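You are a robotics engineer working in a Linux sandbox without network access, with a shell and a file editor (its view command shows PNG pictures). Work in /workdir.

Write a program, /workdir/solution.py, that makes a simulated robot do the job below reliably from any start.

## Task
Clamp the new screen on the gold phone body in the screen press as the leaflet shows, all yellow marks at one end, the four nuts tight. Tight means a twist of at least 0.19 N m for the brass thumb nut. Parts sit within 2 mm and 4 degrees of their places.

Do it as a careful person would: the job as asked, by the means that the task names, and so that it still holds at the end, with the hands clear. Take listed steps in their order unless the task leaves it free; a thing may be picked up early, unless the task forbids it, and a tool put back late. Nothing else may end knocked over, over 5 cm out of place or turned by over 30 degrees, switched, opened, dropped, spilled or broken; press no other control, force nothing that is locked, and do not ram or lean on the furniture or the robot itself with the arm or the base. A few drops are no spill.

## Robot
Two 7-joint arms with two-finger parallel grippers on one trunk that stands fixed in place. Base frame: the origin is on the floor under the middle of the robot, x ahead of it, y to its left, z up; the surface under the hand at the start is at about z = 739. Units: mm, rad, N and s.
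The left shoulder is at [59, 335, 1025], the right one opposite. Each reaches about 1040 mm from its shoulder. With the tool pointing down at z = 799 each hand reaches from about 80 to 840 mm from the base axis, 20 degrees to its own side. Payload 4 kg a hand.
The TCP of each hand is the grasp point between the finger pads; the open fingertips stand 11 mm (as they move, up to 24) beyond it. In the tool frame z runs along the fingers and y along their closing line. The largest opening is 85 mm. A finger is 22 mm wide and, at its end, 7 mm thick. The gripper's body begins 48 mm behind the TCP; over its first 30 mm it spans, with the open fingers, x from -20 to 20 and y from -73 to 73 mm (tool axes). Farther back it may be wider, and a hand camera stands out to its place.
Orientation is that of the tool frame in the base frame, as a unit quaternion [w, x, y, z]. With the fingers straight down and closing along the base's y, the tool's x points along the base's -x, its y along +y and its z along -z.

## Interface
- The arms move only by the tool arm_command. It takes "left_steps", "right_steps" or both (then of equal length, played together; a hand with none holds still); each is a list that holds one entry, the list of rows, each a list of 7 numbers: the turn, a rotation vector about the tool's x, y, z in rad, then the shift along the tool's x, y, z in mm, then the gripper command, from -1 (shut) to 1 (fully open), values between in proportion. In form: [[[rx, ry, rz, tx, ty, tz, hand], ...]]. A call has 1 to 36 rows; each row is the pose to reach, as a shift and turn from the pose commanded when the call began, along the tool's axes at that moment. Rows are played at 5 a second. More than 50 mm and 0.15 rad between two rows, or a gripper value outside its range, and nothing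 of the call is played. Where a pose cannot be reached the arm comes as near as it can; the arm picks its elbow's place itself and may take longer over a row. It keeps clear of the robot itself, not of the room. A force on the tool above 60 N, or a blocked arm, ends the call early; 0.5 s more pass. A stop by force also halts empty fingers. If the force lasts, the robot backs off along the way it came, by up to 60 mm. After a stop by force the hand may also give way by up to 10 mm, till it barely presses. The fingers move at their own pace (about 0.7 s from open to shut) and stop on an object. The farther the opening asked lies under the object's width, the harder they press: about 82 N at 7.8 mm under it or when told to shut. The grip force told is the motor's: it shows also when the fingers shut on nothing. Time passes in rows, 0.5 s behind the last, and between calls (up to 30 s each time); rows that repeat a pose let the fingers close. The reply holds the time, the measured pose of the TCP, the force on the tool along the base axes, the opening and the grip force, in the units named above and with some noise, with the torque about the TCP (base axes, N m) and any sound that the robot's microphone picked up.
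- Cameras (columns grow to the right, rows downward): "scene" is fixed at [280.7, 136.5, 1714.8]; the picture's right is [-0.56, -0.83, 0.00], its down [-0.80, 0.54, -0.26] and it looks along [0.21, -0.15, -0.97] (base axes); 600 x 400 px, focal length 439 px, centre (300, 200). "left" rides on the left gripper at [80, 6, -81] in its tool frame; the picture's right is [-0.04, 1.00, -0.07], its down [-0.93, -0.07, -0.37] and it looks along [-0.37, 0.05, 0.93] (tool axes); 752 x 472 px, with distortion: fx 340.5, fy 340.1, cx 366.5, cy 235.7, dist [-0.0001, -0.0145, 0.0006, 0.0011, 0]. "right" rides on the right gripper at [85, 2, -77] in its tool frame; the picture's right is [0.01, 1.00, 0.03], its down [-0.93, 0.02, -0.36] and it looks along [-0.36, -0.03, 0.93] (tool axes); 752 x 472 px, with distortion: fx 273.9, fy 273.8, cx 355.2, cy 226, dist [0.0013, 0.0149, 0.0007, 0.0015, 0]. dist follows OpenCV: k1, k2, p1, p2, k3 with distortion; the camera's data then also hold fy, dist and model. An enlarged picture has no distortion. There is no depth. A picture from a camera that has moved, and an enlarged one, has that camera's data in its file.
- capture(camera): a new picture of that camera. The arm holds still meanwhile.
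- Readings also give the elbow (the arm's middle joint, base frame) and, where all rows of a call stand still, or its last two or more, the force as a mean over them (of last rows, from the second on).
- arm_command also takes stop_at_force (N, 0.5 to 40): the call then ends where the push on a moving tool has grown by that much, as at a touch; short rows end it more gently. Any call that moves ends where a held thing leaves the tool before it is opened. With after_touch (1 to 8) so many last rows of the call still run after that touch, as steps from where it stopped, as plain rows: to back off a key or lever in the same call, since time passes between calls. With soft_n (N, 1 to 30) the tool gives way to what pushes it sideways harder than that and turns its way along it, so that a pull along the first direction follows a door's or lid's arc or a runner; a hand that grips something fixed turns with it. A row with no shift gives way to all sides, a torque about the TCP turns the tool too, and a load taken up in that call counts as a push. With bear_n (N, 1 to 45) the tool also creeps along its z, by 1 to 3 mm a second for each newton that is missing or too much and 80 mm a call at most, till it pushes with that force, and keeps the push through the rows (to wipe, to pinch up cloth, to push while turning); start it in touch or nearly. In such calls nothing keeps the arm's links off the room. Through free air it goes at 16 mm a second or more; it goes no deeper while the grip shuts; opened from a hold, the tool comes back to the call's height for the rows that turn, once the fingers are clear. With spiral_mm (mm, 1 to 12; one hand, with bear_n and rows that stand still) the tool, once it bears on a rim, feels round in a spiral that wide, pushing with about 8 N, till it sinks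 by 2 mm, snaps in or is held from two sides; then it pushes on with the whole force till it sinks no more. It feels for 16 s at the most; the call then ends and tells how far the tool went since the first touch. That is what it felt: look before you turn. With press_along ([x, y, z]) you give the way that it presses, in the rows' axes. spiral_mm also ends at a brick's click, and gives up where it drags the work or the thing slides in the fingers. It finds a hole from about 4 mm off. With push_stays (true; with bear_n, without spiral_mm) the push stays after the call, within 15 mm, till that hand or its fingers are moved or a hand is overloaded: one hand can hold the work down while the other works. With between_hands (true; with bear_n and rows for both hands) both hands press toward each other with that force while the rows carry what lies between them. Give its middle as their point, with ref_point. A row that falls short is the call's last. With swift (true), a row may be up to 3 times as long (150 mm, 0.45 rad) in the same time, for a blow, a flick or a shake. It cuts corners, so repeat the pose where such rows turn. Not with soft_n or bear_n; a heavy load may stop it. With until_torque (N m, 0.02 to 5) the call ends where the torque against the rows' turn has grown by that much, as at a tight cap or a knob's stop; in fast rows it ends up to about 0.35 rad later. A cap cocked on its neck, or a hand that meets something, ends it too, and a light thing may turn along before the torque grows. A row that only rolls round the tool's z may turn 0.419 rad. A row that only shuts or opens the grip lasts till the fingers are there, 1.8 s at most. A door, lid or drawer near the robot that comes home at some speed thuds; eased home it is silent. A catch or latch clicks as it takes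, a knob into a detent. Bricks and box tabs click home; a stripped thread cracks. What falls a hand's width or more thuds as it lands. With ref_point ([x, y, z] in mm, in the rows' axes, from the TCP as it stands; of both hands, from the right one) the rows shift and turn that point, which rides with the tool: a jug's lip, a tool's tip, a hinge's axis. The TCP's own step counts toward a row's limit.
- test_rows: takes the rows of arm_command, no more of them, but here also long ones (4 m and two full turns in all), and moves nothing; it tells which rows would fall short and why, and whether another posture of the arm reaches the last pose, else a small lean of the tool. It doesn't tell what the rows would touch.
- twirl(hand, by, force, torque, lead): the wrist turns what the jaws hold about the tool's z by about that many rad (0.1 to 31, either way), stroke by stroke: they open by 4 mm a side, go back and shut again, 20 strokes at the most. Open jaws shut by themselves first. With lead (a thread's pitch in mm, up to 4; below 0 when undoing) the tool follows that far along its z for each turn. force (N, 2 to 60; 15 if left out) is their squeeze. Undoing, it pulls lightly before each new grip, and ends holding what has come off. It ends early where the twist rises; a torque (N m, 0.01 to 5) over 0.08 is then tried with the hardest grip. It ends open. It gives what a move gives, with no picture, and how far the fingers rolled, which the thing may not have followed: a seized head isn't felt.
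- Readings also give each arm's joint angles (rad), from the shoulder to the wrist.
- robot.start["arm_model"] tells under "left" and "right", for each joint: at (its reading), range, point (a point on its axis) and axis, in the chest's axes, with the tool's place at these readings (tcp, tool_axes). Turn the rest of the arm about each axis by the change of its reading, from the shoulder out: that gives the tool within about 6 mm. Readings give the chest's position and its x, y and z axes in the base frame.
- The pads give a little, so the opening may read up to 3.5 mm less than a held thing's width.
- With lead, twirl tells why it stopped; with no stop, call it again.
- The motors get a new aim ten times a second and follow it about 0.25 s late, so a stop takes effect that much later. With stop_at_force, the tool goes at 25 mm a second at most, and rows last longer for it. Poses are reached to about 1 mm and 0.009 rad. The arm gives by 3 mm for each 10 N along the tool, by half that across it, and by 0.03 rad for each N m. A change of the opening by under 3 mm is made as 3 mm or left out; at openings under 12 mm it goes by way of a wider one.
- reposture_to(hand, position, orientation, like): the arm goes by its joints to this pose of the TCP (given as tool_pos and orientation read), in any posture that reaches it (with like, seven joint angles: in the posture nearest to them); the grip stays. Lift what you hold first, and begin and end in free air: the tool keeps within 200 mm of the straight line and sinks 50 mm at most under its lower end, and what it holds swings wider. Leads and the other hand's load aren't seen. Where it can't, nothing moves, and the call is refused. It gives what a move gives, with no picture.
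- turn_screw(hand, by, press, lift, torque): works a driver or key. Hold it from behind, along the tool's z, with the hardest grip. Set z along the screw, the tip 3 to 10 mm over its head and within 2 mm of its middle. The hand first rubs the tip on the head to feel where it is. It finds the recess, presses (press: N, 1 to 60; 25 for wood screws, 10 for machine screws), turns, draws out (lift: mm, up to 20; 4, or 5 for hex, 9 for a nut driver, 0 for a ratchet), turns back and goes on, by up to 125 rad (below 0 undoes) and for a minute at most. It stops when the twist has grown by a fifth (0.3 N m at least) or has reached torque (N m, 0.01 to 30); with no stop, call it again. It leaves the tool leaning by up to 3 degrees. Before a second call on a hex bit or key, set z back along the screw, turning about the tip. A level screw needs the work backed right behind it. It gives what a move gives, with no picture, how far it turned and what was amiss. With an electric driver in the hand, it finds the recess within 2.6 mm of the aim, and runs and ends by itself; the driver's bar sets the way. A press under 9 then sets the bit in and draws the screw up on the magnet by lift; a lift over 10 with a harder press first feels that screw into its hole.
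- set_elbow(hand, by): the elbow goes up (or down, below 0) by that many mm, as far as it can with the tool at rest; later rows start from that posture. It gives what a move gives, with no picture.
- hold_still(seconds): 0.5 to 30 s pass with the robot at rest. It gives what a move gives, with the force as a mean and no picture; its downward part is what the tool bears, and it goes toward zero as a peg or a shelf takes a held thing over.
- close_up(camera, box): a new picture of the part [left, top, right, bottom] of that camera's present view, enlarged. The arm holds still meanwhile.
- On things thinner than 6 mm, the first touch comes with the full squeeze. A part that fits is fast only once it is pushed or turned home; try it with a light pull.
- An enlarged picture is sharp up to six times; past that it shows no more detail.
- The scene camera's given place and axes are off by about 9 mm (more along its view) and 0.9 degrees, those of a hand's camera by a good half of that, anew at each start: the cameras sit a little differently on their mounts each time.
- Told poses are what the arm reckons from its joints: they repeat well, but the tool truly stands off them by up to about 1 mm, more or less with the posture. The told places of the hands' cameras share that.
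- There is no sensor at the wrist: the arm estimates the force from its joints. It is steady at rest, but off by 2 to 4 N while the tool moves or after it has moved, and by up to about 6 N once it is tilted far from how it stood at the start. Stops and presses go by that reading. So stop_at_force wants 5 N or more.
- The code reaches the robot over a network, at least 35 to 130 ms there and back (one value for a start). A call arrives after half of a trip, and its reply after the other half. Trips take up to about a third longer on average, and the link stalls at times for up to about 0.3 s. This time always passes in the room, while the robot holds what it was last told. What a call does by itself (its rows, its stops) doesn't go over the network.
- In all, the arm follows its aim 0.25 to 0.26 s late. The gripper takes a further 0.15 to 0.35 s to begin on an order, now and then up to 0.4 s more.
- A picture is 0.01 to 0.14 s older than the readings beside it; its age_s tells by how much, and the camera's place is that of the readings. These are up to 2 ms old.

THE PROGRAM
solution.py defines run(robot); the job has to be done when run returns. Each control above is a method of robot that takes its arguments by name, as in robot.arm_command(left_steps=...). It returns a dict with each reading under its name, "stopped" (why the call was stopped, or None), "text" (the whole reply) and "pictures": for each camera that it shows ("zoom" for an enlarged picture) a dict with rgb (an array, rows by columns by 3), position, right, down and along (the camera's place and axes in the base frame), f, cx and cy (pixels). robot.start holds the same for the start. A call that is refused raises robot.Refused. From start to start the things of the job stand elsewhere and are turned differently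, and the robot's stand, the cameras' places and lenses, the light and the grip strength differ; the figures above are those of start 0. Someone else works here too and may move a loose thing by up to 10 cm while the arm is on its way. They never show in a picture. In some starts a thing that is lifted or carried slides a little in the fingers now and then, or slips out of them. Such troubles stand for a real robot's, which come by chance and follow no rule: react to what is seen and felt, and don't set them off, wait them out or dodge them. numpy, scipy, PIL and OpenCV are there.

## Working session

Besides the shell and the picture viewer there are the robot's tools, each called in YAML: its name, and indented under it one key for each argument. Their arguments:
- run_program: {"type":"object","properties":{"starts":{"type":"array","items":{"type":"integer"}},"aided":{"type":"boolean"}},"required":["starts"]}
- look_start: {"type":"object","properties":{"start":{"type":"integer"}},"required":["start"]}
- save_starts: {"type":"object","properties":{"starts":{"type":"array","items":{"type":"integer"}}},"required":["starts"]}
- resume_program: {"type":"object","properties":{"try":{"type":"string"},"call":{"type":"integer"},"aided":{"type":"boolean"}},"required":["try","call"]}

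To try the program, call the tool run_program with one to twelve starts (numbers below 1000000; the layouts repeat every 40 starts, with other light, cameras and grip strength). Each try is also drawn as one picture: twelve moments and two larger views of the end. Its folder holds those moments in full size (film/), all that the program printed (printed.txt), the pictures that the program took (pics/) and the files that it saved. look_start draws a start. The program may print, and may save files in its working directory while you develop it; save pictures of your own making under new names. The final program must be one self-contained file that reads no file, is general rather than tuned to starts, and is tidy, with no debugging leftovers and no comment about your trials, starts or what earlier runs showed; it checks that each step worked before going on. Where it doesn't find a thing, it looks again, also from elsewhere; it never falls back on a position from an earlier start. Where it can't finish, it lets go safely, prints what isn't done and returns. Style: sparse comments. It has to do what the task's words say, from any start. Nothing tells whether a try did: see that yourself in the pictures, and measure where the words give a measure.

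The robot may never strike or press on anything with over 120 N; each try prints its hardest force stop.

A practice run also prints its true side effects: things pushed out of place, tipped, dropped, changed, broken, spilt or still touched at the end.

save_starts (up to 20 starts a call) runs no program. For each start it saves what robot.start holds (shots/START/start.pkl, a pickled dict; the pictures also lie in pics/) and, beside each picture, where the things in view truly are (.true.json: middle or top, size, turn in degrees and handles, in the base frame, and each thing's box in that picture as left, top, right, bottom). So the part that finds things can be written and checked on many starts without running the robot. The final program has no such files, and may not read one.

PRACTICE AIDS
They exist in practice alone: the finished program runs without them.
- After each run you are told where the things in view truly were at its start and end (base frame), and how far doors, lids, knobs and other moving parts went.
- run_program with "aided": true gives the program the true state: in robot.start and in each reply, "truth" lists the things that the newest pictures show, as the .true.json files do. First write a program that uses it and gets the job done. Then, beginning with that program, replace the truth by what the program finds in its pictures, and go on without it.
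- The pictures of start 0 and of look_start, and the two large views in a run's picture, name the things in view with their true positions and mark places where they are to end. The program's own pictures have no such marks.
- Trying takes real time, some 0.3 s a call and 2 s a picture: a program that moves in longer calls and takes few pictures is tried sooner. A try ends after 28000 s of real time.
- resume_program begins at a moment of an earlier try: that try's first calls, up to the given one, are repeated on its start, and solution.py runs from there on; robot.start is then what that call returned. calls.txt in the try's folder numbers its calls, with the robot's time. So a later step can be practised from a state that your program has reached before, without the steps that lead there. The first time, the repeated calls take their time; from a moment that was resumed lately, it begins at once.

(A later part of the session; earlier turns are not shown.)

```bash
cd /workdir && ls && wc -l dev/*.py && cat dev/p5.py
```

```text
build.py
dev
mont.py
pics
runs
shots
solution.py
start0
summ.py
summ2.py
    15 dev/above.py
    27 dev/awk.py
    49 dev/base0.py
    26 dev/chain.py
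    30 dev/cov.py
    64 dev/dev.py
    20 dev/dp.py
    27 dev/drops.py
    19 dev/ds.py
    32 dev/dsl.py
     9 dev/ed.py
    55 dev/fall.py
    32 dev/g1.py
    28 dev/g2.py
    10 dev/g3.py
    31 dev/g4.py
    28 dev/g5.py
    95 dev/geo.py
    34 dev/lay.py
    21 dev/mkresume.py
    12 dev/nuts.py
    13 dev/ov.py
   322 dev/p1.py
   246 dev/p2.py
   212 dev/p3.py
   392 dev/p4.py
   585 dev/p5.py
     1 dev/quick.py
    56 dev/rp.py
    10 dev/show.py
    27 dev/t1.py
    39 dev/t2.py
    27 dev/t3.py
     8 dev/t4.py
    23 dev/t5.py
  2625 total
# ---------------------------------------------------------------- planning

# Ways to hold a part: x, y and yaw of the pinch, width, depth of the fingertips, cost.
SHIFTS = (0, -7, 7, -20, 20, -35, 35)
PINCHES = dict(
    mould=[*((x, 0, 0, 13.9, 12, abs(x) / 15) for x in (0, -11, 11)),
           *((0, y, 90, 75.8, 12, 2) for y in (2, 8, 16)),
           *((x, y, 90, 8.3, 12, 4) for x in (-33.75, 33.75) for y in (20, 23, 26))],
    body=[(x, 0, 0, 58, depth, abs(x) / 7 + 7 - depth) for x in SHIFTS for depth in (7, 5)],
    screen=[(x, 0, 0, 58, depth, abs(x) / 7 + cost)
            for x in SHIFTS for depth, cost in ((4, 0), (5, 0.8), (2.6, 2.8))],
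    foam=[(x, 0, 0, 56.8, 5, abs(x) / 5) for x in SHIFTS],
    plate=[(x, 0, 0, 56.8, depth, abs(x) / 7 + 7 - depth) for x in SHIFTS for depth in (7, 5)],
    bar=[(x, 0, 0, 20, 4.5, abs(x) / 10) for x in SHIFTS],
    nut=[(0, 0, yaw, 25, depth, 11.5 - depth) for depth in (11.5, 7) for yaw in range(0, 180, 30)])
TILTS = (0, -7, 7, -14, 14, -21, 21, -28, 28)
LEANS = (0, -2.5, 2.5, -5, 5, -8, 8)
TIPS = [*((0, tilt, 0) for tilt in (0, -25, 25, -55, 55, -80, 80)),
        *((lean, 0, 0) for lean in (-20, 20, -40, 40))]
Grasp = namedtuple("Grasp", "pinch pose width opening")
Leg = namedtuple("Leg", "hand part grasp place aside")


def pinch_pose(pinch, scale, flip=0, tilt=0, lean=0):
    """The tool in the part's frame; it tilts about the closing line and leans across it."""
    x, y, yaw, width, depth, _ = pinch
    sines = np.abs(np.sin(np.radians((tilt, lean))))
    tips = scale * np.array([x, y, -depth - width / 2 * sines[1]]) + (0, 0, PAD * sines[0])
    return (level(*tips, yaw + flip) @ frame(turn=(lean, 0, 0)) @ pointing_down(0, tilt)
            @ frame((0, 0, -fingertip(width * scale))))


def rough_pinches(points):
    """Cost, tool pose and width of pinches that close along y round the points."""
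    shifts = (0, -15, 15, -38, 38) if points[:, 0].max() > 45 else (0,)
    for shift, depth, tilt in itertools.product(shifts, (22, 11, 3), (-42, -28, -14, 0, 14, 22, 29, 35)):
        _, across, up = points[np.abs(points[:, 0] - shift) < PAD + 2].T
        tips = max(up.min() + 1.5, up.max() - depth)
        caught = across[up > tips - depth / 4]
        width, corner = np.ptp(caught), np.clip(tilt / 6, -5, 5)
        height = tips + (PAD - abs(corner)) * abs(np.sin(np.radians(tilt)))
        on_a_slope = 1.6 * depth < width < np.ptp(across) - 15
        if 6 < width < WIDEST - 2.5 and height < up.max() - 2.5 and not on_a_slope:
            pose = (level(shift, caught.min() + width / 2, height) @ pointing_down(0, tilt)
                    @ frame((-corner, 0, -fingertip(width))))
            yield abs(shift) / 10 + abs(tilt) / 20 + 30 / depth, pose, width


def crowding(obstacles, pose, opening):
    points = apply(pose, hand_points(opening))
    near = obstacles[beyond_faces(obstacles, points[::8]).max(1).min(1) < 30]
    gap = clearance(near, points) if len(near) else 30
    return max(0, 4 - gap) if gap > 0.7 else np.inf


def strain_at(bench, hand, pose):
    sideways = apply(pose, [(0, 0, 0), (0, 0, -WRIST)])[:, 1] - bench.room[1, 3]
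    if min(hand.sign * sideways) < -150 or not hand.reaches(pose):
        return np.inf
    return max(hand.strain(pose), hand.strain(bench.lifted(pose, 5)))


class Planner:
    """Chooses the legs that bring a part to one seat."""

    def __init__(self, bench, seat):
        self.bench, self.kind = bench, seat.kind
        self.places = [level(*bench.scale * np.array(seat[1:4]), seat.yaw + turn)
                       for turn in range(0, 360, PERIOD[seat.kind])]
        self.failures, self.detours, self.tipped_at = Counter(), 0, []

    def grasps(self, part):
        """Pairs of cost and grasp for an upright part."""
        scale = self.bench.scale
        tilt_cost = (2 if part.shape.height < 6 else 1) / 7
        lean_cost = 0.8 if part.kind in ("body", "plate", "bar") else 2
        pinches = PINCHES[part.kind]
        failed_near = {pinch: sum(self.failures[each] for each in pinches
                                  if norm(np.subtract(each[:3], pinch[:3])) < 15) for pinch in pinches}
        for pinch, flip, tilt, lean in itertools.product(pinches, (0, 180), TILTS, LEANS):
            pose, width = pinch_pose(pinch, scale, flip, tilt, lean), pinch[3] * scale
            cost = (pinch[5] + 0.5 * self.failures[pinch] + 1.5 * failed_near[pinch]
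                    + max(-tilt, 1.5 * tilt) * tilt_cost + abs(lean) * lean_cost)
            for spare, extra_cost in ((11, 0), (6, 2)):
                if width + spare < WIDEST + 2:
                    yield cost + extra_cost, Grasp(pinch, pose, width, min(int(width + spare), WIDEST))

    def ways_to_seat(self, part):
        return ((cost, grasp, self.places) for cost, grasp in self.grasps(part))

    def ways_aside(self, part):
        places = self.bench.free_places(part, np.eye(4))
        return ((cost, grasp, places) for cost, grasp in self.grasps(part))

    def ways_to_tip(self, part):
        """Ways that tip a fallen part toward upright as they lay it aside."""
        points = part.outline()
        x, y = part.pose[:2, int(abs(part.pose[2, 0]) > 0.8)]
        for yaw in range(0, 360, 30 if part.kind == "nut" and slant(part.pose) > 160 else 90):
            axes = level(*(points.min(0) + points.max(0)) / 2, np.degrees(np.arctan2(y, x)) + yaw)
            lying, local = inv(axes) @ part.pose, apply(inv(axes), points)
            for tip in (frame(turn=turn) for turn in TIPS):
                places, heights = self.bench.free_places(part, tip @ lying), apply(tip, local)[:, 2]
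                for index, (cost, pose, width) in enumerate(rough_pinches(local)):
                    grasp = Grasp((yaw, index), inv(lying) @ pose, width, min(int(width + 10), WIDEST))
                    cost += slant(tip @ lying) / 5 + np.ptp(heights) / 4 + 2 * self.failures[grasp.pinch]
                    if apply(tip @ pose, hand_points(int(width + 7)))[:, 2].min() > heights.min():
                        yield cost, grasp, places
                        yield cost + 4, grasp._replace(opening=min(int(width + 5), WIDEST)), places

    def ways_to_push(self, part):
        """Ways for the shut fingers to push a part clear that lies too near the press for a pinch."""
        solids = part.solids()
        for angle, axes, place, awkward in self.bench.slides(part):
            skew = abs(np.sin(np.radians(2 * heading(inv(axes) @ part.pose)))) * (part.kind != "nut")
            local = apply(inv(axes), part.outline())
            rear = local[np.argsort(local[:, 0] + 999 * (np.abs(local[:, 1]) > PAD))[:8]]
            for side, yaw, tilt in itertools.product((0, -7, 7), range(0, 360, 90), TILTS):
                height = rear[:, 2].min() + min(3, part.shape.height / 2) + PAD * abs(np.sin(np.radians(tilt)))
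                tool = pointing_down(yaw, tilt) @ frame((0, 0, -fingertip(0)))
                poses = (axes @ frame((rear[0, 0] - gap, side, height)) @ tool for gap in itertools.count(10))
                pose = next(pose for pose in poses if clearance(solids, apply(pose, hand_points(0))) > 2.5)
                cost = abs(tilt) / 7 + abs(side) / 4 + 5 * awkward + 3 * skew + 4 * self.failures[angle]
                yield cost, Grasp(angle, inv(part.pose) @ pose, 0, 0), [place]

    def easiest(self, parts, ways):
        """The least effort with which one of the parts goes one of its ways, and that leg."""
        bench, least, best = self.bench, np.inf, None
        aside = ways != self.ways_to_seat
        for part, hand in itertools.product(parts, bench.hands):
            before, after = bench.obstacles(), bench.obstacles([part])
            for cost, grasp, places in sorted(ways(part), key=lambda way: way[0]):
                if cost >= least:
                    break
                start = part.pose @ grasp.pose
                roll = hand.posture(start)[2]
                cost += 0.7 * hand.parked + strain_at(bench, hand, start) + abs(roll - hand.roll) / 300
                if cost < least:
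                    cost += crowding(before, start, grasp.opening)
                for place in places if cost < least else ():
                    end = bench.press @ place @ grasp.pose
                    effort = (cost + strain_at(bench, hand, end) + norm((end - start)[:2, 3]) / 100
                              + abs(hand.posture(end)[2] - roll) / 150)
                    if effort < least:
                        effort += min(gap + crowding(after, raised(end, gap), int(grasp.width + 7))
                                      for gap in {0, 9 * aside})
                    if effort < least and all(map(hand.reaches, hand.route(*map(bench.lifted, (start, end))))):
                        least, best = effort, Leg(hand, part, grasp, place, aside)
        log(1, "plan", self.kind, ways.__name__, "%.1f" % least, *([best.hand.side, "w %.0f/%d" % best.grasp[2:4], best.grasp.pose[:3, 3], *["tilt %.0f lean %.0f roll %.0f |" % (*np.degrees(np.arcsin((p @ best.grasp.pose)[2, :2])), best.hand.posture(p @ best.grasp.pose)[2]) for p in (best.part.pose, bench.press @ best.place)], bench.where(bench.press @ best.place)] if best else []))  # DEV
        return least, best

    def next_leg(self):
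        bench = self.bench
        if not bench.loose(self.kind):
            bench.survey()
        parts = list(filter(bench.on_press, bench.loose(self.kind))) or bench.loose(self.kind)
        if not parts:
            raise GiveUp(f"no {self.kind} was found")
        upright = [part for part in parts if slant(part.pose) < 45]
        effort, leg = self.easiest(upright, self.ways_to_seat)
        if effort > 16 + 10 * self.detours:
            detour, first = self.easiest(upright, self.ways_aside)
            if detour + 6 < effort:
                self.detours += 1
                return first
        return leg or self.rescue(parts)

    def rescue(self, parts):
        """A leg for a part that offers no proper pinch; where tipping gets it nowhere, it is pushed."""
        leg = self.easiest(parts, self.ways_to_tip)[1]
        if leg:
            self.tipped_at.append(leg.part.pose[:3, 3])
        if not leg or sum(norm(self.tipped_at - self.tipped_at[-1]) < 8) > 2:
            leg = self.easiest(parts, self.ways_to_push)[1] or leg
        if not leg:
            raise GiveUp(f"the {self.kind} cannot be reached")
        return leg


ARC_STEP = 7.5


def turning_arc(hand, axis, grasp_pose):
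    """The longest row of reachable tool poses that turns a nut clockwise."""
    poses = [axis @ level(0, 0, 0, -yaw) @ grasp_pose for yaw in np.arange(0, 720, ARC_STEP)]
    arcs = [list(arc) for easy, arc in itertools.groupby(poses, hand.reaches) if easy]
    return max(arcs, key=len, default=[])


def nearest_index(arc, pose):
    if len(arc) < 8:
        raise Retry("the hand cannot turn it there")
    return int(np.argmin([norm(turn_of(inv(pose) @ each)) for each in arc]))


# --------------------------------------------------------------------- job

BUNCHED = 22
NUT_WIDTH, NUT_TRAVEL = 25, 7.5
TIGHT, SNUG, AMPLE = 0.19, 0.3, 0.42
NUDGES = ((0, 0), (0, 0), (0.8, 0), (-0.8, 0), (0, 0.8), (0, -0.8))


class Job:
    def __init__(self, robot):
        self.mishaps = (Retry, robot.Refused)
        self.bench = Bench(robot)
        self.least_support, self.under_way = 0, False

    def work(self):
        bench = self.bench
        for hand in bench.hands:
            hand.unwind()
        bench.find_press()
        for hand in bench.hands[::-1]:
            if not any(bench.calibrate(hand) for _ in range(3)):
                raise GiveUp("the press could not be measured")
            bench.search(-190 * hand.sign, 20, [0])
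        bench.survey()
        bench.note_rails()
        for seat in SEATS:
            self.fill(seat)

    def fill(self, seat):
        """Gets a part into the seat, and looks for it anew whenever it ends elsewhere."""
        planner = Planner(self.bench, seat)
        for attempt in range(14):
            self.least_support = max(0.55, 0.72 - 0.06 * attempt)
            leg = planner.next_leg()
            try:
                view = self.approach(leg, planner.failures)
                if not leg.aside:
                    self.fit(leg, view, seat.entry * self.bench.scale, planner.failures)
                    leg.part.seat, leg.part.pose = seat, self.bench.press @ leg.place
                    return
                if leg.grasp.width:
                    self.pick(leg, planner.failures)
                    self.lay_down(leg.hand, leg.place)
                else:
                    self.push(leg, planner.failures)
            except self.mishaps as trouble:
                print(f"Trying the {seat.kind} again: {trouble}")
                log(0, "RETRY", seat.kind, trouble)  # DEV
                self.free(leg.hand)
            self.bench.find_again(leg.part)
        raise GiveUp(f"the {seat.kind} could not be fitted")

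    def fit(self, leg, view, entry, failures):
        """Seats the part; one that has fallen into its seat is taken up again and set down by hand."""
        hand, is_nut = leg.hand, leg.part.kind == "nut"
        fallen, self.under_way = self.under_way, False
        if fallen or not self.sits(leg, view, NUT_TRAVEL):
            self.pick(leg, failures)
            if is_nut:
                self.start_thread(hand, raised(leg.place, NUT_TRAVEL), entry)
            else:
                self.under_way = True
                self.set_down(hand, leg.place, entry)
                self.under_way = False
                self.release(hand)
        if is_nut:
            self.run_down(hand, leg.part, hand.press @ leg.place)
        if not self.sits(leg, self.locate(hand, leg.part, 2, FINE)):
            raise Retry("it does not sit in its place")

    def locate(self, hand, part, lean, reaches):
        """Measures a part that lies under the hand."""
        bench = self.bench
        points = part.surroundings(14)
        view = hand.look(np.r_[points, bench.landmarks()] if bench.on_press(part) else points)
        others, upright = bench.solids([part]), np.abs(part.pose[2, :3]) > 0.7
        slack = np.r_[np.where(upright, 1.5, 5), np.where(upright, 5, lean)]
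< truncated lines 320-330 >
... is in its seat; a nut may still have that much thread to go."""
        bench, part = self.bench, leg.part
        if not bench.on_press(part):
            return False
        error = inv(bench.press_in(view) @ leg.place) @ part.pose
        aside, above = norm(error[:2, 3]), error[2, 3]
        log(0, "placed", part.kind, "off", error[:3, 3], turn_of(error))  # DEV
        if part.kind == "nut":
            return aside < 4 and -4 < above < thread_left + 2.5 and slant(error) < 12
        if part.shape.give and colour_share(view, *part.shape.patches, part.pose, bench.solids([part])) < 0.85:
            return False
        return aside < 1.5 and abs(above) < 2.5 and max(abs(heading(error)), slant(error)) < 3

    def approach(self, leg, failures):
        expected = leg.part.pose @ leg.grasp.pose
        failures[leg.grasp.pinch] += 0.4
        leg.hand.grip = leg.grasp.opening or WIDEST
        self.bench.travel(leg.hand, self.bench.lifted(expected))
        view = self.locate(leg.hand, leg.part, 0.4, NEAR)
        change = inv(expected) @ leg.part.pose @ leg.grasp.pose
        if norm(change[:3, 3]) > 6 or norm(turn_of(change)) > 6:
            raise Retry("it lies differently")
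        failures[leg.grasp.pinch] -= 0.4
        return view

    def pick(self, leg, failures):
        hand, part, grasp = leg[:3]
        goal = part.pose @ grasp.pose
        short = goal @ frame((0, 0, -12))
        failures[grasp.pinch] += 1
        if hand.feel([raised(short, 25), short, goal], 5, 9) and hand.pose[2, 3] > goal[2, 3] + 1.5:
            raise Retry("the fingers met something")
        hand.hold = self.bunch_up(leg) if part.kind == "foam" else self.pinch(leg)
        hand.part, hand.grasp = part, grasp
        if not hand.rises(15, 13):
            self.check_hold(hand)
            self.release(hand)
            raise Retry("it is stuck")
        failures[grasp.pinch] -= 1

    def pinch(self, leg):
        hand, part, grasp = leg[:3]
        hand.set_grip(grasp.width - (5.5 if part.kind == "nut" else 4.5))
        while leg.aside and hand.grip > 0 and not hand.pinches() and not hand.deflected():
            hand.set_grip(hand.grip - 12)
        log(1, "gripped", part.kind, "%.1f" % grasp.width, hand.opening, hand.force, hand.pose[:3, 3] - (part.pose @ grasp.pose)[:3, 3])  # DEV
        if not hand.pinches() or hand.deflected() or hand.opening > grasp.width + 2.5 + 5 * leg.aside:
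            hand.set_grip(grasp.opening)
            raise Retry("the fingers did not get hold")
        return inv(grasp.pose)

    def bunch_up(self, leg):
        """The foam is too limp for a pinch, so the fingertips skim its bed and gather it."""
        bench, (hand, part, grasp) = self.bench, leg[:3]
        narrow, grazing = BUNCHED * bench.scale, 50 * bench.scale
        over_screen = (hand.aim - hand.press)[2, 3] - fingertip(grasp.width) - SCREEN_TOP * bench.scale
        if hand.feel([raised(hand.aim, -max(0, over_screen) if bench.on_press(part) else -20)], 1.5, 6):
            hand.follow([raised(hand.aim, fingertip(grazing) - fingertip(grasp.opening))])
        for _ in range(4):
            hand.set_grip(grazing)
            if hand.squeeze < 25:
                break
            hand.set_grip(grasp.opening)
            hand.follow([raised(hand.aim, 1.2)])
        else:
            raise Retry("something hard lies between the fingers")
        for opening in np.linspace(grazing, narrow, 3)[1:]:
            hand.set_grip(opening)
        log(1, "bunched", hand.opening, hand.force, truth(part))  # DEV
        return inv(grasp.pose @ frame((0, 0, fingertip(grasp.width) - fingertip(narrow) - 1.5)))

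    def push(self, leg, failures):
        hand, part, grasp = leg[:3]
        failures[grasp.pinch] += 1
        start = part.pose @ grasp.pose
        hand.set_grip(0)
        if hand.feel([raised(start, 25), start], 4, 8):
            hand.follow([raised(hand.aim, 1.5)])
        hand.feel([level(*(self.bench.press @ leg.place - part.pose)[:2, 3], 0) @ hand.aim], 3, 12)
        log(1, "pushed", hand.pose[:3, 3] - start[:3, 3], hand.force)  # DEV
        part.pose = level(*(hand.pose - start)[:2, 3], 0) @ part.pose
        self.withdraw(hand)

    def check_hold(self, hand):
        hand.part.pose = hand.pose @ hand.hold
        if hand.part.kind != "foam" and not hand.pinches():
            hand.part = None
            raise Retry("it slipped out of the fingers")

    def carry(self, hand, pose):
        """Takes the held part over the pose, clear of everything."""
        outline = apply(hand.hold, hand.part.shape.edges[:, :3])
        droop = 25 * (hand.part.kind == "foam")
        try:
            for goal in (hand.aim, pose @ inv(hand.hold)):
                hand.move(self.bench.lifted(goal, max(droop, -min(outline @ goal[2, :3]) - 35)))
        finally:
            self.check_hold(hand)

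    def sight(self, hand, landmarks=()):
        """Measures how the part lies in the fingers; the foam only has to show its full width beside them."""
        self.check_hold(hand)
        part = hand.part
        view = hand.look([*part.surroundings(12), *landmarks])
        others = self.bench.solids([part])
        if part.kind == "foam":
            wings = self.bench.scale * np.c_[ring(4, 30) + hand.grasp.pinch[:2], np.zeros(4)]
            support = colour_share(view, ("orange", wings), part.pose, others)
            log(1, "sight foam c%.2f" % support, truth(part))  # DEV
            if support < 0.3:
                hand.part = None
                raise Retry("it slipped out of the fingers")
        else:
            closing = np.abs(hand.hold[1, :3]) > 0.7
            slack = np.r_[np.where(closing, 0.5, 2), np.where(closing, 5, 2)]
            guesses = [hand.pose @ frame((x, 0, 0), (0, turn, 0)) @ hand.hold
                       for x, turn in itertools.product((0, -6, 6), (0, -8, 8))]
            pose, support = best_fit(view, part.shape, guesses, slack, others)
            log(1, "sight", part.kind, "%.2f c%.2f" % (support, colour_share(view, part.shape.patches[0], pose, others)), (inv(part.pose) @ pose)[:3, 3], turn_of(inv(part.pose) @ pose), truth(Part(part.kind, part.shape, pose)))  # DEV
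        if support < self.least_support - 0.04:
            raise Retry("it lies askew in the fingers")
        if part.kind != "foam":
            part.pose, hand.hold = pose, hand.mount @ inv(view.told) @ pose
        return view

    def lower(self, hand, pose, entry):
        """Feels the held part down to the pose; tells whether it, or a fingertip under it, got there."""
        goal = pose @ inv(hand.hold)
        if hand.part.kind not in ("foam", "nut"):
            # The arm gives outward as it bears down.
            goal = frame(0.35 * unit((hand.shoulder - goal[:3, 3]) * (1, 1, 0))) @ goal
        underside = apply(pose, hand.part.shape.edges[:, :3])[:, 2].min()
        overhang = underside - apply(goal, hand_points(int(hand.opening)))[:, 2].min()
        overrun = dict(foam=0, nut=6).get(hand.part.kind, 3)
        way = [raised(goal, entry + 2), raised(goal, -overrun)]
        for _ in range(3):
            hand.feel(way, 2, 8)
            self.check_hold(hand)
            height = hand.pose[2, 3] - goal[2, 3]
            log(1, "down", hand.part.kind, hand.pose[:3, 3] - goal[:3, 3], hand.force)  # DEV
            if height < np.clip(entry / 3, 1.7, 3.5) or abs(height - overhang) < 1.5:
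                return True
            way = [raised(hand.aim, -height - overrun)]
        return False

    def set_down(self, hand, place, entry):
        """Lowers the held part until it rests at a place in the press."""
        bench = self.bench
        self.carry(hand, hand.press @ place)
        target = bench.press_in(self.sight(hand, bench.landmarks())) @ place
        for x, y in NUDGES:
            hand.feel([raised(target @ inv(hand.hold), entry + 4)], 5, 10)
            self.sight(hand)
            if self.lower(hand, target @ frame((x, y, 0)), entry):
                hand.part.pose = target
                return
        raise Retry("it does not go in")

    def lay_down(self, hand, place):
        target = self.bench.press @ place
        self.carry(hand, target)
        hand.feel([raised(target @ inv(hand.hold), 12)], 5, 10)
        self.lower(hand, target, 9)
        self.release(hand, 26)

    def release(self, hand, back=10):
        """Lets go and lifts the hand; foam that clings to a finger comes free when it is squeezed anew."""
        is_foam = hand.part.kind == "foam"
        if is_foam:
            for opening in np.linspace(BUNCHED * self.bench.scale, hand.grasp.width, 4):
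                hand.set_grip(opening)
        hand.set_grip(hand.opening + 7.5)
        part, hand.part = hand.part, None
        self.withdraw(hand, back)
        if is_foam and hand.share_at_fingertips("orange") > 0.25:
            hand.part = part
            raise Retry("it clings to a finger")

    def withdraw(self, hand, back=10):
        if self.bench.lifted(hand.aim)[2, 3] > hand.aim[2, 3] + 4:
            steps = [hand.aim @ frame((0, 0, -way)) for way in np.linspace(0, back, 1 + back // 8)[1:]]
            hand.follow([*steps, *hand.route(steps[-1], self.bench.lifted(steps[-1]))])

    def free(self, hand):
        """Lays down what the hand still holds, and lifts it clear."""
        def effort(place):
            pose = bench.press @ place @ inv(hand.hold)
            return (strain_at(bench, hand, pose) + abs(hand.posture(pose)[2] - hand.roll) / 90
                    + norm((pose - hand.pose)[:3, 3]) / 100)

        bench = self.bench
        if hand.part:
            attitude = np.eye(4) if slant(hand.hold) > 135 else frame(turn=turn_of(hand.pose @ hand.hold))
            for place in sorted(bench.free_places(hand.part, attitude), key=effort)[:9:4]:
                try:
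                    self.lay_down(hand, place)
                except self.mishaps as trouble:
                    print(f"While laying a part down: {trouble}")
                if not hand.part:
                    break
            else:
                raise GiveUp(f"the {hand.part.kind} cannot be laid down")
        self.withdraw(hand)

    def start_thread(self, hand, place, entry):
        """Sets the held nut on its stud, gives it half a turn and tries it with a light pull."""
        arc = turning_arc(hand, hand.press @ place, inv(hand.hold))
        start = arc[max(0, min(nearest_index(arc, hand.aim), len(arc) - 26))]
        self.set_down(hand, inv(hand.press) @ start @ hand.hold, entry)
        axis = hand.part.pose
        arc = turning_arc(hand, axis, inv(axis) @ raised(hand.aim, (hand.pose - hand.aim)[2, 3] - 2))
        at = nearest_index(arc, hand.aim)
        hand.follow([*hand.route(hand.aim, arc[at]), *arc[at + 1:at + 26]], until_torque=SNUG)
        hand.follow([hand.pose])
        self.check_hold(hand)
        if hand.rises(8, 8):
            raise Retry("the thread did not take it")
        hand.part = None
        hand.set_grip(hand.opening + 9)

    def run_down(self, hand, nut, seat):
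        """Turns the nut stroke by stroke until it is tight; a true twist vanishes as the fingers let go."""
        scale = self.bench.scale
        width, travel = NUT_WIDTH * scale, np.clip((nut.pose - seat)[2, 3], 0, NUT_TRAVEL)
        axis = raised(level(*seat[:3, 3]), travel)
        arcs = [turning_arc(hand, axis, pinch_pose(PINCHES["nut"][0], scale, 0, tilt))
                for tilt in (0, -12, -20, -27)]
        arc = max(arcs, key=lambda arc: len(arc) + (slant(arc[0]) / 4 if arc else 0))
        at, turned = nearest_index(arc, hand.aim), 120
        stride = 3 if slant(arc[0]) > 179 else 1
        log(1, "arc", len(arc) * ARC_STEP, 180 - slant(arc[0]))  # DEV
        hand.move(arc[at])
        idle_twists = []
        for _ in range(50):
            stroke = [raised(pose, -min(turned / 360, travel)) for pose in arc]
            idle_twists.append(hand.twist)
            hand.follow(stroke[:at + 1:stride][::-1])
            idle_twists.append(hand.twist)
            hand.set_grip(width - 7)
            if not hand.pinches():
                hand.set_grip(width + 8)
                raise Retry("it came off the stud")
            enough = TIGHT if turned / 360 > travel + 1 else SNUG
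            resisted = hand.follow(stroke[stride::stride], until_torque=enough)
            steps_left = len(arc) - nearest_index(arc, hand.aim)
            log(1, "stroke", (len(arc) - steps_left) * ARC_STEP, turned, (resisted or "")[:60], hand.opening, hand.force, hand.twist, truth(nut))  # DEV
            tight = resisted and self.pull_up(hand, axis, steps_left, np.mean(idle_twists))
            twist = hand.twist
            hand.set_grip(width + 8)
            tight = tight and twist - hand.twist > enough
            at = nearest_index(arc, hand.aim)
            turned += at * ARC_STEP
            if resisted:  # DEV
                log(0, "tight?", tight, turned, truth(nut))  # DEV
            if _S.get("quick"):  # DEV
                tight, travel = True, min(travel, 2.2)  # DEV
            if tight:
                nut.pose = raised(axis, -travel)
                self.withdraw(hand)
                return
            if turned / 360 > travel + 3.5:
                break
            if resisted:
                hand.move(stroke[at])
        raise Retry("it does not get tight")

    def pull_up(self, hand, axis, steps, idle_twist):
        """Turns on in small steps with the hardest grip, and tells whether the nut is tight.

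        The twist reading is noisy, so it must either be ample, or be backed up by
        the fingers being forced apart as they ride over the corners of the nut.
        """
        if steps < 5:
            return False
        hand.set_grip(0)
        twists, openings = [0], [hand.opening]
        for step in range(min(steps, 11)):
            hand.follow([axis @ level(0, 0, 0, -yaw) @ inv(axis) @ hand.aim for yaw in (3, 6)])
            twists.append(hand.twist - idle_twist)
            openings.append(hand.opening)
            peak = np.convolve(twists, (0.5, 0.5), "valid").max()
            log(1, "twist", np.array(twists), np.array(openings), "%.2f base %.2f" % (peak, idle_twist))  # DEV
            if peak > AMPLE or (peak > TIGHT and hand.opening > min(openings) + 0.8):
                return True
            if step > 2 and peak < 0.7 * TIGHT and np.ptp(openings) < 0.5:
                break
        return False


def run(robot):
    job = Job(robot)
    try:
        job.work()
    except (GiveUp, *job.mishaps) as reason:
        filled = [part.seat for part in job.bench.parts]
        left = ", ".join(seat.kind for seat in SEATS if seat not in filled)
        print(f"Not done, as {reason}. Still to fit: {left}.")
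    for hand in job.bench.hands:
        try:
            job.free(hand)
            job.bench.park(hand)
        except (GiveUp, *job.mishaps) as reason:
            print(f"The {hand.side} hand is not clear, as {reason}.")
```

```bash
cd /workdir && cat dev/p3.py && cat /tmp/sink.py /tmp/series.py /tmp/chk61.py
```

```text
# ------------------------------------------------------------------- hands

DOWN = frame(turn=(0, 180, 0))
UPPER_ARM, FOREARM, WRIST = 420.8, 314.4, 309.5
STRETCH = 726
WIDEST = 85
PAD = 11


def pointing_down(yaw, tilt=0):
    """At yaw 0 the camera is on the side of -x; a tilt about the closing line lowers it."""
    return frame(turn=(0, 0, yaw)) @ frame(turn=(0, -tilt, 0)) @ DOWN


def fingertip(opening):
    return np.sqrt(57.15 ** 2 - (opening / 2 - 5.4) ** 2) - 32.55


def hand_boxes(opening):
    """Extents along the tool's axes: three boxes for each finger, then body, camera and wrist."""
    tip, boxes = fingertip(opening), []
    for side in (-1, 1):
        for half, thickness, zs in ((PAD, 7, (tip - 38, tip)), (7.5, 13.5, (tip - 45, tip - 6)),
                                    (18, 31, (-60, tip - 41))):
            boxes.append(((-half, half), (side * opening / 2, side * (opening / 2 + thickness)), zs))
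    return boxes + [((-20, 20), (-45, 45), (-77, -47)), ((-52, 58), (-40, 40), (-130, -77)),
                    ((58, 110), (-22, 22), (-115, -76)), ((-50, 50), (-50, 50), (-200, -150))]


@functools.lru_cache(maxsize=None)
def hand_points(opening):
    points = []
    for index, extents in enumerate(hand_boxes(opening)):
        pitch = 4 if index < 6 else 14
        for axis, (low, high) in enumerate(extents):
            spans = list(extents)
            spans[axis] = np.linspace(low, high, 2 + int(abs(high - low) / pitch))
            points += itertools.product(*spans)
    return np.unique(points, axis=0)


class Hand:
    def __init__(self, robot, side):
        self.robot, self.side = robot, side
        self.sign = 1 if side == "left" else -1
        start = robot.start
        self.shoulder = np.add(start["chest position"], start["arm_model"][side]["point"][1])
        self.read(start)
        self.aim, self.grip = self.pose, min(self.opening, WIDEST)
        self.mount = inv(self.pose) @ camera_pose(start["pictures"][side])
        self.camera_fix = np.eye(4)
        self.first_view = View(start["pictures"][side], self)
        self.white = white_point(self.first_view.rgb)
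        self.press = np.eye(4)
        self.part = self.grasp = self.hold = None
        self.parked = False

    def read(self, reply):
        def reading(name):
            return np.array(reply[f"{self.side}_{name}"], float)

        self.pose = frame(reading("tool_pos"))
        self.pose[:3, :3] = Rotation.from_quat(np.roll(reading("orientation"), -1)).as_matrix()
        self.opening, self.squeeze = reading("opening"), reading("grasp_force")
        self.force, self.twist = reading("ft_force"), reading("ft_torque")[2]
        self.joints = reading("joint angles")
        self.roll = 180 - np.degrees(self.joints[6])

    def unwind(self):
        """With its shoulder turned over, the arm's first joint would reach its end short of the press."""
        for stretch in (STRETCH, 520, 480, 450):
            if self.joints[1] < 0:
                goal = self.drawn_in(self.pose, stretch) @ frame(turn=(0, 0, self.sign * (self.roll - 180) / 4))
                orientation = np.roll(Rotation.from_matrix(goal[:3, :3]).as_quat(), 1).tolist()
                like = [0, 0.4, 0, 1.6, 0, 1.3, float(self.joints[6])]
                try:
                    self.read(self.robot.reposture_to(hand=self.side, position=goal[:3, 3].tolist(),
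                                                      orientation=orientation, like=like))
                    self.aim = self.pose
                    log(-1, "unwound", self.side, stretch, self.joints, self.pose[:3, 3], goal[:3, 3], extra(_S["replies"][-1][2]))  # DEV
                except self.robot.Refused as refusal:
                    print(f"While unwinding the {self.side} arm: {refusal}")
        if self.joints[1] < 0:
            raise GiveUp(f"the {self.side} arm cannot take its working posture")

    def pinches(self):
        return self.opening > self.grip + 2

    def deflected(self):
        return norm((self.pose - self.aim)[:2, 3]) > 5

    def posture(self, pose):
        """The arm's stretch, the wrist's bend and the last joint's roll, with the elbow up."""
        wrist = apply(pose, (0, 0, -WRIST)) - self.shoulder
        stretch, out = norm(wrist), unit(wrist)
        ahead = min((UPPER_ARM ** 2 - FOREARM ** 2 + stretch ** 2) / (2 * stretch), UPPER_ARM)
        elbow = ahead * out + np.sqrt(UPPER_ARM ** 2 - ahead ** 2) * unit((0, 0, 1) - out[2] * out)
        x, y, z = unit(elbow - wrist) @ pose[:3, :3]
        return stretch, np.degrees(np.arccos(-z)), self.sign * np.degrees(np.arctan2(y, x)) % 360

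    def strain(self, pose):
        stretch, bend, roll = self.posture(pose)
        if stretch > STRETCH or not 18 < bend < 108 or abs(roll - 180) > 160:
            return np.inf
        return max(0, stretch - 695) / 20 + max(0, abs(roll - 180) - 135) / 20

    def reaches(self, pose):
        return self.strain(pose) < np.inf

    def drawn_in(self, pose, stretch):
        wrist = apply(pose, (0, 0, -WRIST)) - self.shoulder
        return frame(unit(wrist * (1, 1, 0)) * min(0, stretch - norm(wrist))) @ pose

    def route(self, start, goal):
        """An eased row of poses within reach that turns the way round which the wrist allows."""
        yaws = [heading(pose @ DOWN) for pose in (start, goal)]
        leans = [turn_of(level(0, 0, 0, -yaw) @ pose @ DOWN) for yaw, pose in zip(yaws, (start, goal))]
        stretches, _, rolls = zip(self.posture(start), self.posture(goal))
        rolled = self.sign * (rolls[1] - (self.roll if start is self.aim else rolls[0]))
        spin = (yaws[1] - yaws[0] + 180) % 360 - 180
        shift, swing = goal[:3, 3] - start[:3, 3], leans[1] - leans[0]
        if abs(spin) > 8 or norm(shift[:2]) > 40:
            spin += 360 * round((rolled - spin) / 360)
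        rows = max(norm(shift) / 45, (abs(spin) + norm(swing)) / 7.8, norm(swing) / 5.5)
        for count in itertools.count(max(0, int(np.ceil(rows - 1.4)))):
            pace = np.r_[0.5, np.ones(count), 0.6, 0.25, 0.05]
            poses = [level(*start[:3, 3] + share * shift, yaws[0] + share * spin)
                     @ frame(turn=leans[0] + share * swing) @ DOWN for share in np.cumsum(pace) / pace.sum()]
            poses = [self.drawn_in(pose, max(STRETCH - 3, *stretches)) for pose in poses]
            if norm(np.diff([start, *poses], axis=0)[:, :3, 3]).max() < 48:
                return poses

    def follow(self, poses, **options):
        """Plays the poses and tells why the arm did not get to the last, if it did not."""
        for first in range(0, len(poses), 22):
            chunk, rows = poses[first:first + 22], [np.zeros(7)]
            for pose in chunk:
                step = inv(self.aim) @ pose
                turn = np.radians(turn_of(step))
                if norm(turn - rows[-1][:3]) > np.pi:
                    turn -= 2 * np.pi * unit(turn)
                rows.append(np.r_[turn, step[:3, 3], 2 * self.grip / WIDEST - 1])
            reply = self.robot.arm_command(**{f"{self.side}_steps": [np.array(rows[1:]).tolist()]}, **options)
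            self.read(reply)
            error = inv(chunk[-1]) @ self.pose
            fell_short = "as far as the arm can" in reply["text"]
            trouble = reply["stopped"] or ("out of reach" if fell_short else None)
            log(2, "  move", self.side, len(chunk), "err", self.pose[:3, 3] - chunk[-1][:3, 3], turn_of(error), "F", self.force, "open", self.opening, "T", self.twist, "roll %.0f/%.0f" % (self.roll, self.posture(self.pose)[2]), extra(reply))  # DEV
            if trouble:
                self.aim = self.pose
                return trouble
            self.aim = chunk[-1]
            if norm(self.force) < 6:
                self.aim = self.aim @ frame(0.3 * error[:3, 3], 0.3 * turn_of(error))
        return None

    def move(self, goal):
        trouble = self.follow(self.route(self.aim, goal))
        if trouble:
            raise Retry(f"the {self.side} hand was stopped: {trouble}")

    def feel(self, goals, pace, force):
        """Goes slowly through the goals and tells whether it was stopped on the way."""
        poses = [self.aim]
        for goal in goals:
            start, step = poses[-1], inv(poses[-1]) @ goal
            count = 1 + int(max(norm(step[:3, 3]) / pace, norm(turn_of(step)) / 3))
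            poses += [start @ frame(share * step[:3, 3], share * turn_of(step))
                      for share in np.arange(1, count + 1) / count]
        return self.follow(poses[1:], stop_at_force=force)

    def rises(self, by, force):
        """Pulls gently upward, and eases off again if what the fingers grip holds the hand down."""
        height = self.pose[2, 3]
        self.feel([raised(self.aim, by)], by / 4.5, force)
        risen = self.pose[2, 3] > height + by / 3
        log(1, "rises", self.pose[2, 3] - height, self.force)  # DEV
        if not risen:
            self.follow([self.pose])
        return risen

        self.grip = np.clip(opening, 0, WIDEST)
        self.follow([self.aim])

    def solids(self):
        return moved(np.array([box(*extents) for extents in hand_boxes(self.opening)[:6]]), self.pose)

    def share_at_fingertips(self, colour):
        y, z = self.opening / 2 + 4, fingertip(self.opening)
        points = list(itertools.product((16, 24, 32), (-y, y), [z]))
        log(1, "at fingertips", colour_share(self.look(), (colour, points), self.pose, NOTHING))  # DEV
        return colour_share(self.look(), (colour, points), self.pose, NOTHING)

    def look(self, points=None):
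        """A new view, enlarged round the points if they leave room for that."""
        whole = self.first_view
        size = np.array(whole.rgb.shape[1::-1])
        zoom = 1
        if points is not None:
            pixels = whole.pixels(apply(inv(self.pose @ self.mount @ self.camera_fix), points))
            low, high = pixels.min(0), pixels.max(0)
            zoom = min(4, *size / (high - low + 1))
        if zoom < 1.25:
            picture = self.robot.capture(camera=self.side)["pictures"][self.side]
        else:
            corner = np.clip((low + high - size / zoom) / 2, 0, size - size / zoom)
            window = np.r_[corner, corner + size / zoom].astype(int).tolist()
            picture = self.robot.close_up(camera=self.side, box=window)["pictures"]["zoom"]
        return View(picture, self)


import pickle,glob,re,sys,numpy as np
rows=[]
for d in sorted(sum((glob.glob('runs/%s_*'%a) for a in sys.argv[1:]),[])):
    R=pickle.load(open(d+'/replies.pkl','rb'));L=open(d+'/log.txt').read()
    for c,k in re.findall(r'\| *(\d+) +[\d.]+ down (\w+)',L):
        c=int(c)
        if k in('nut','foam') or R[c+1][0]!='arm_command': continue
        s='right' if 'right_steps' in R[c][1] else 'left'
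        a,b,p=R[c][2],R[c+1][2],R[c-2][2]
        if len(R[c+1][1][s+'_steps'][0])!=1 or s+'_tool_pos' not in p: continue
        want=R[c][1][s+'_steps'][0][-1][3:6]
        short=np.linalg.norm(want)-np.linalg.norm(np.subtract(a[s+'_tool_pos'],p[s+'_tool_pos']))
        ex=[l for l in a['text'].split('\n') if l and not l.startswith(('left_','right_','chest','time'))]
        rows.append((k,'%s %-6s %s stop=%s short %.1f F %.1f -> dz %.1f dxy %s F %.1f dt %.1f %s'%(d[5:],k,s[0],str(a['stopped'])[:12],short,a[s+'_ft_force'][2],b[s+'_tool_pos'][2]-a[s+'_tool_pos'][2],np.round(np.subtract(b[s+'_tool_pos'],a[s+'_tool_pos'])[:2],1),b[s+'_ft_force'][2],b['time']-a['time'],[e[:60] for e in ex if 'allow a turn' not in e])))
for k,r in sorted(rows,key=lambda r:r[0]): print(r)
import pickle,glob,os,re,sys,numpy as np
for d in sorted(glob.glob('runs/%s*'%sys.argv[1])):
    R=pickle.load(open(d+'/replies.pkl','rb'))
    L=open(d+'/log.txt').read()
    at=lambda k:[int(x) for x in re.findall(r'\| *(\d+) +[\d.]+ placed '+k,L)]
    print(os.path.basename(d),'foam',at('foam'),'plate',at('plate'),'bars',at('bar'),'nuts',at('nut'))
    for name,k in(('screen press','foam'),('new white screen','foam'),('orange foam pad','foam'),('black pressure plate','plate')):
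        seq=[];last=None
        for i in range(at(k)[-1],len(R)):
            if not R[i][2]['pictures']: continue
            T={t['name']:t for t in R[i][2].get('truth') or []}
            if name in T:
                v=tuple(np.array(T[name]['centre']).astype(int).tolist())
                if v!=last: seq.append('%d:%s'%(i,v));last=v
        print('   ',name[-6:],' '.join(seq))
    for l in L.split('\n'):
        if re.search('placed (plate|foam)|sight bar|down (bar|plate)',l): print('      ',l[:110])
import numpy as np
# mould, bar, mould, bar, body, screen, foam, plate, nuts: x y z yaw; first entry is the press's turn at the start
D={520002:(-97,[(652,-162,779,-97),(655,-131,801,83),(667,-33,779,83),(663,-63,801,84),(659,-98,776,-97),(660,-98,782,-97),(659,-98,786,-96),(658,-99,793,83)],[(613,-58,813),(713,-69,813),(705,-137,813),(605,-125,813)]),
530003:(-89,[(546,15,782,91),(547,-16,804,-89),(548,-112,782,-89),(548,-81,804,91),(547,-49,779,-89),(547,-48,785,-89),(546,-49,789,-89),(546,-50,796,-90)],[(596,-14,815),(496,-16,815),(597,-81,815),(497,-82,815)]),
540005:(-93,[(605,-33,766,-94),(611,61,787,87),(612,90,766,87),(607,-3,787,86),(608,28,764,-94),(609,28,769,-94),(608,29,773,-94),(609,29,779,87)],[(659,58,799),(562,64,799),(655,-7,799),(558,0,799)]),
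550015:(-95,[(622,-147,779,-97),(626,-119,799,-97),(636,-32,779,84),(633,-59,799,-97),(629,-90,777,-97),(629,-90,782,-97),(629,-89,786,-97),(629,-89,792,83)],[(588,-54,810),(677,-65,810),(670,-125,810),(580,-114,810)]),
560017:(-96,[(697,36,771,82),(694,7,792,82),(682,-79,771,-98),(685,-52,792,-98),(690,-22,769,-98),(689,-21,774,-98),(689,-22,778,-97),(689,-21,784,-98)],[(739,2,802),(649,14,802),(640,-46,802),(730,-58,802)]),
570021:(-85,[(561,132,768,95),(564,102,791,95),(572,2,768,-85),(570,34,791,95),(567,67,766,-85),(567,67,771,-85),(567,66,775,-84),(568,67,782,-85)],[(512,97,803),(614,106,803),(620,38,803),(518,29,803)]),
580022:(-96,[(560,-93,775,84),(557,-123,797,-96),(547,-217,775,-96),(550,-187,797,84),(553,-155,773,-96),(553,-156,778,-96),(553,-156,782,-96),(553,-156,789,84)],[(508,-118,808),(605,-128,808),(598,-192,808),(501,-183,808)]),
590024:(-92,[(603,-133,777,-92),(608,-34,800,88),(608,-3,777,88),(605,-102,800,-92),(606,-67,775,-92),(606,-69,780,-92),(606,-69,785,-93),(606,-68,792,-93)],[(556,-32,812),(658,-36,812),(655,-104,812),(553,-99,812)]),
600025:(-85,[(629,64,780,95),(631,33,803,-85),(640,-64,780,-85),(637,-34,803,-85),(634,0,778,-85),(635,0,784,-85),(634,0,788,-85),(634,0,795,95)],[(681,38,815),(581,29,815),(587,-38,815),(687,-29,815)]),
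610030:(-89,[(528,65,766,91),(530,-30,788,-89),(530,-60,766,-89),(528,35,788,-89),(528,3,763,-89),(529,3,769,-89),(530,4,773,-89),(530,3,779,-89)],[(579,-30,799),(479,34,799),(481,-31,799),(578,36,799)]),
620035:(-92,[(545,-60,776,89),(544,-90,798,-92),(541,-187,776,-92),(541,-157,798,-92),(543,-124,773,-92),(544,-124,779,-92),(543,-125,783,-92),(542,-124,790,88)],[(494,-88,810),(594,-92,810),(491,-155,810),(592,-159,810)]),
630039:(-90,[(526,22,775,90),(526,-72,797,90),(525,-102,775,-91),(526,-7,797,90),(526,-40,773,-90),(526,-40,778,-90),(525,-40,782,-90),(525,-39,789,90)],[(574,-73,808),(574,-8,808),(476,-72,808),(477,-7,808)])}
for s,(y0,P,N) in D.items():
    P=np.array(P,float);N=np.array(N,float);c=N[:,:2].mean(0)
    sc=np.linalg.norm(N[:,:2]-c,axis=1).mean()/np.hypot(32,48)
    off=np.linalg.norm(np.r_[P[4:,:2],[P[[0,2],:2].mean(0),P[[1,3],:2].mean(0)]]-c,axis=1)
    yaw=np.abs((P[:,3]-np.median(P[:,3]%180)+90)%180-90).max()
    marks=np.abs((P[4:6,3]-y0+180)%360-180).max()
    print(s,'max off %.1f mm'%off.max(),'max turn %.1f'%yaw,'body/screen vs press %.0f'%marks,'nut height spread',np.ptp(N[:,2]),'nut over bar %.1f'%((N[:,2].mean()-P[1,2])/sc))
print()
np.set_printoptions(precision=2,suppress=True,linewidth=200)
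A=[]
for s,(y0,P,N) in D.items():
    P=np.array(P,float);N=np.array(N,float)
    c=np.r_[N[:,:2],P[[0,2],:2]].mean(0)
    A.append(np.r_[P[4:,:2],[P[[1,3],:2].mean(0)]]-c);print(s,A[-1].ravel(),np.linalg.norm(A[-1],axis=1))
A=np.array(A);print(A.mean(0).ravel(),A.std(0).ravel())
```

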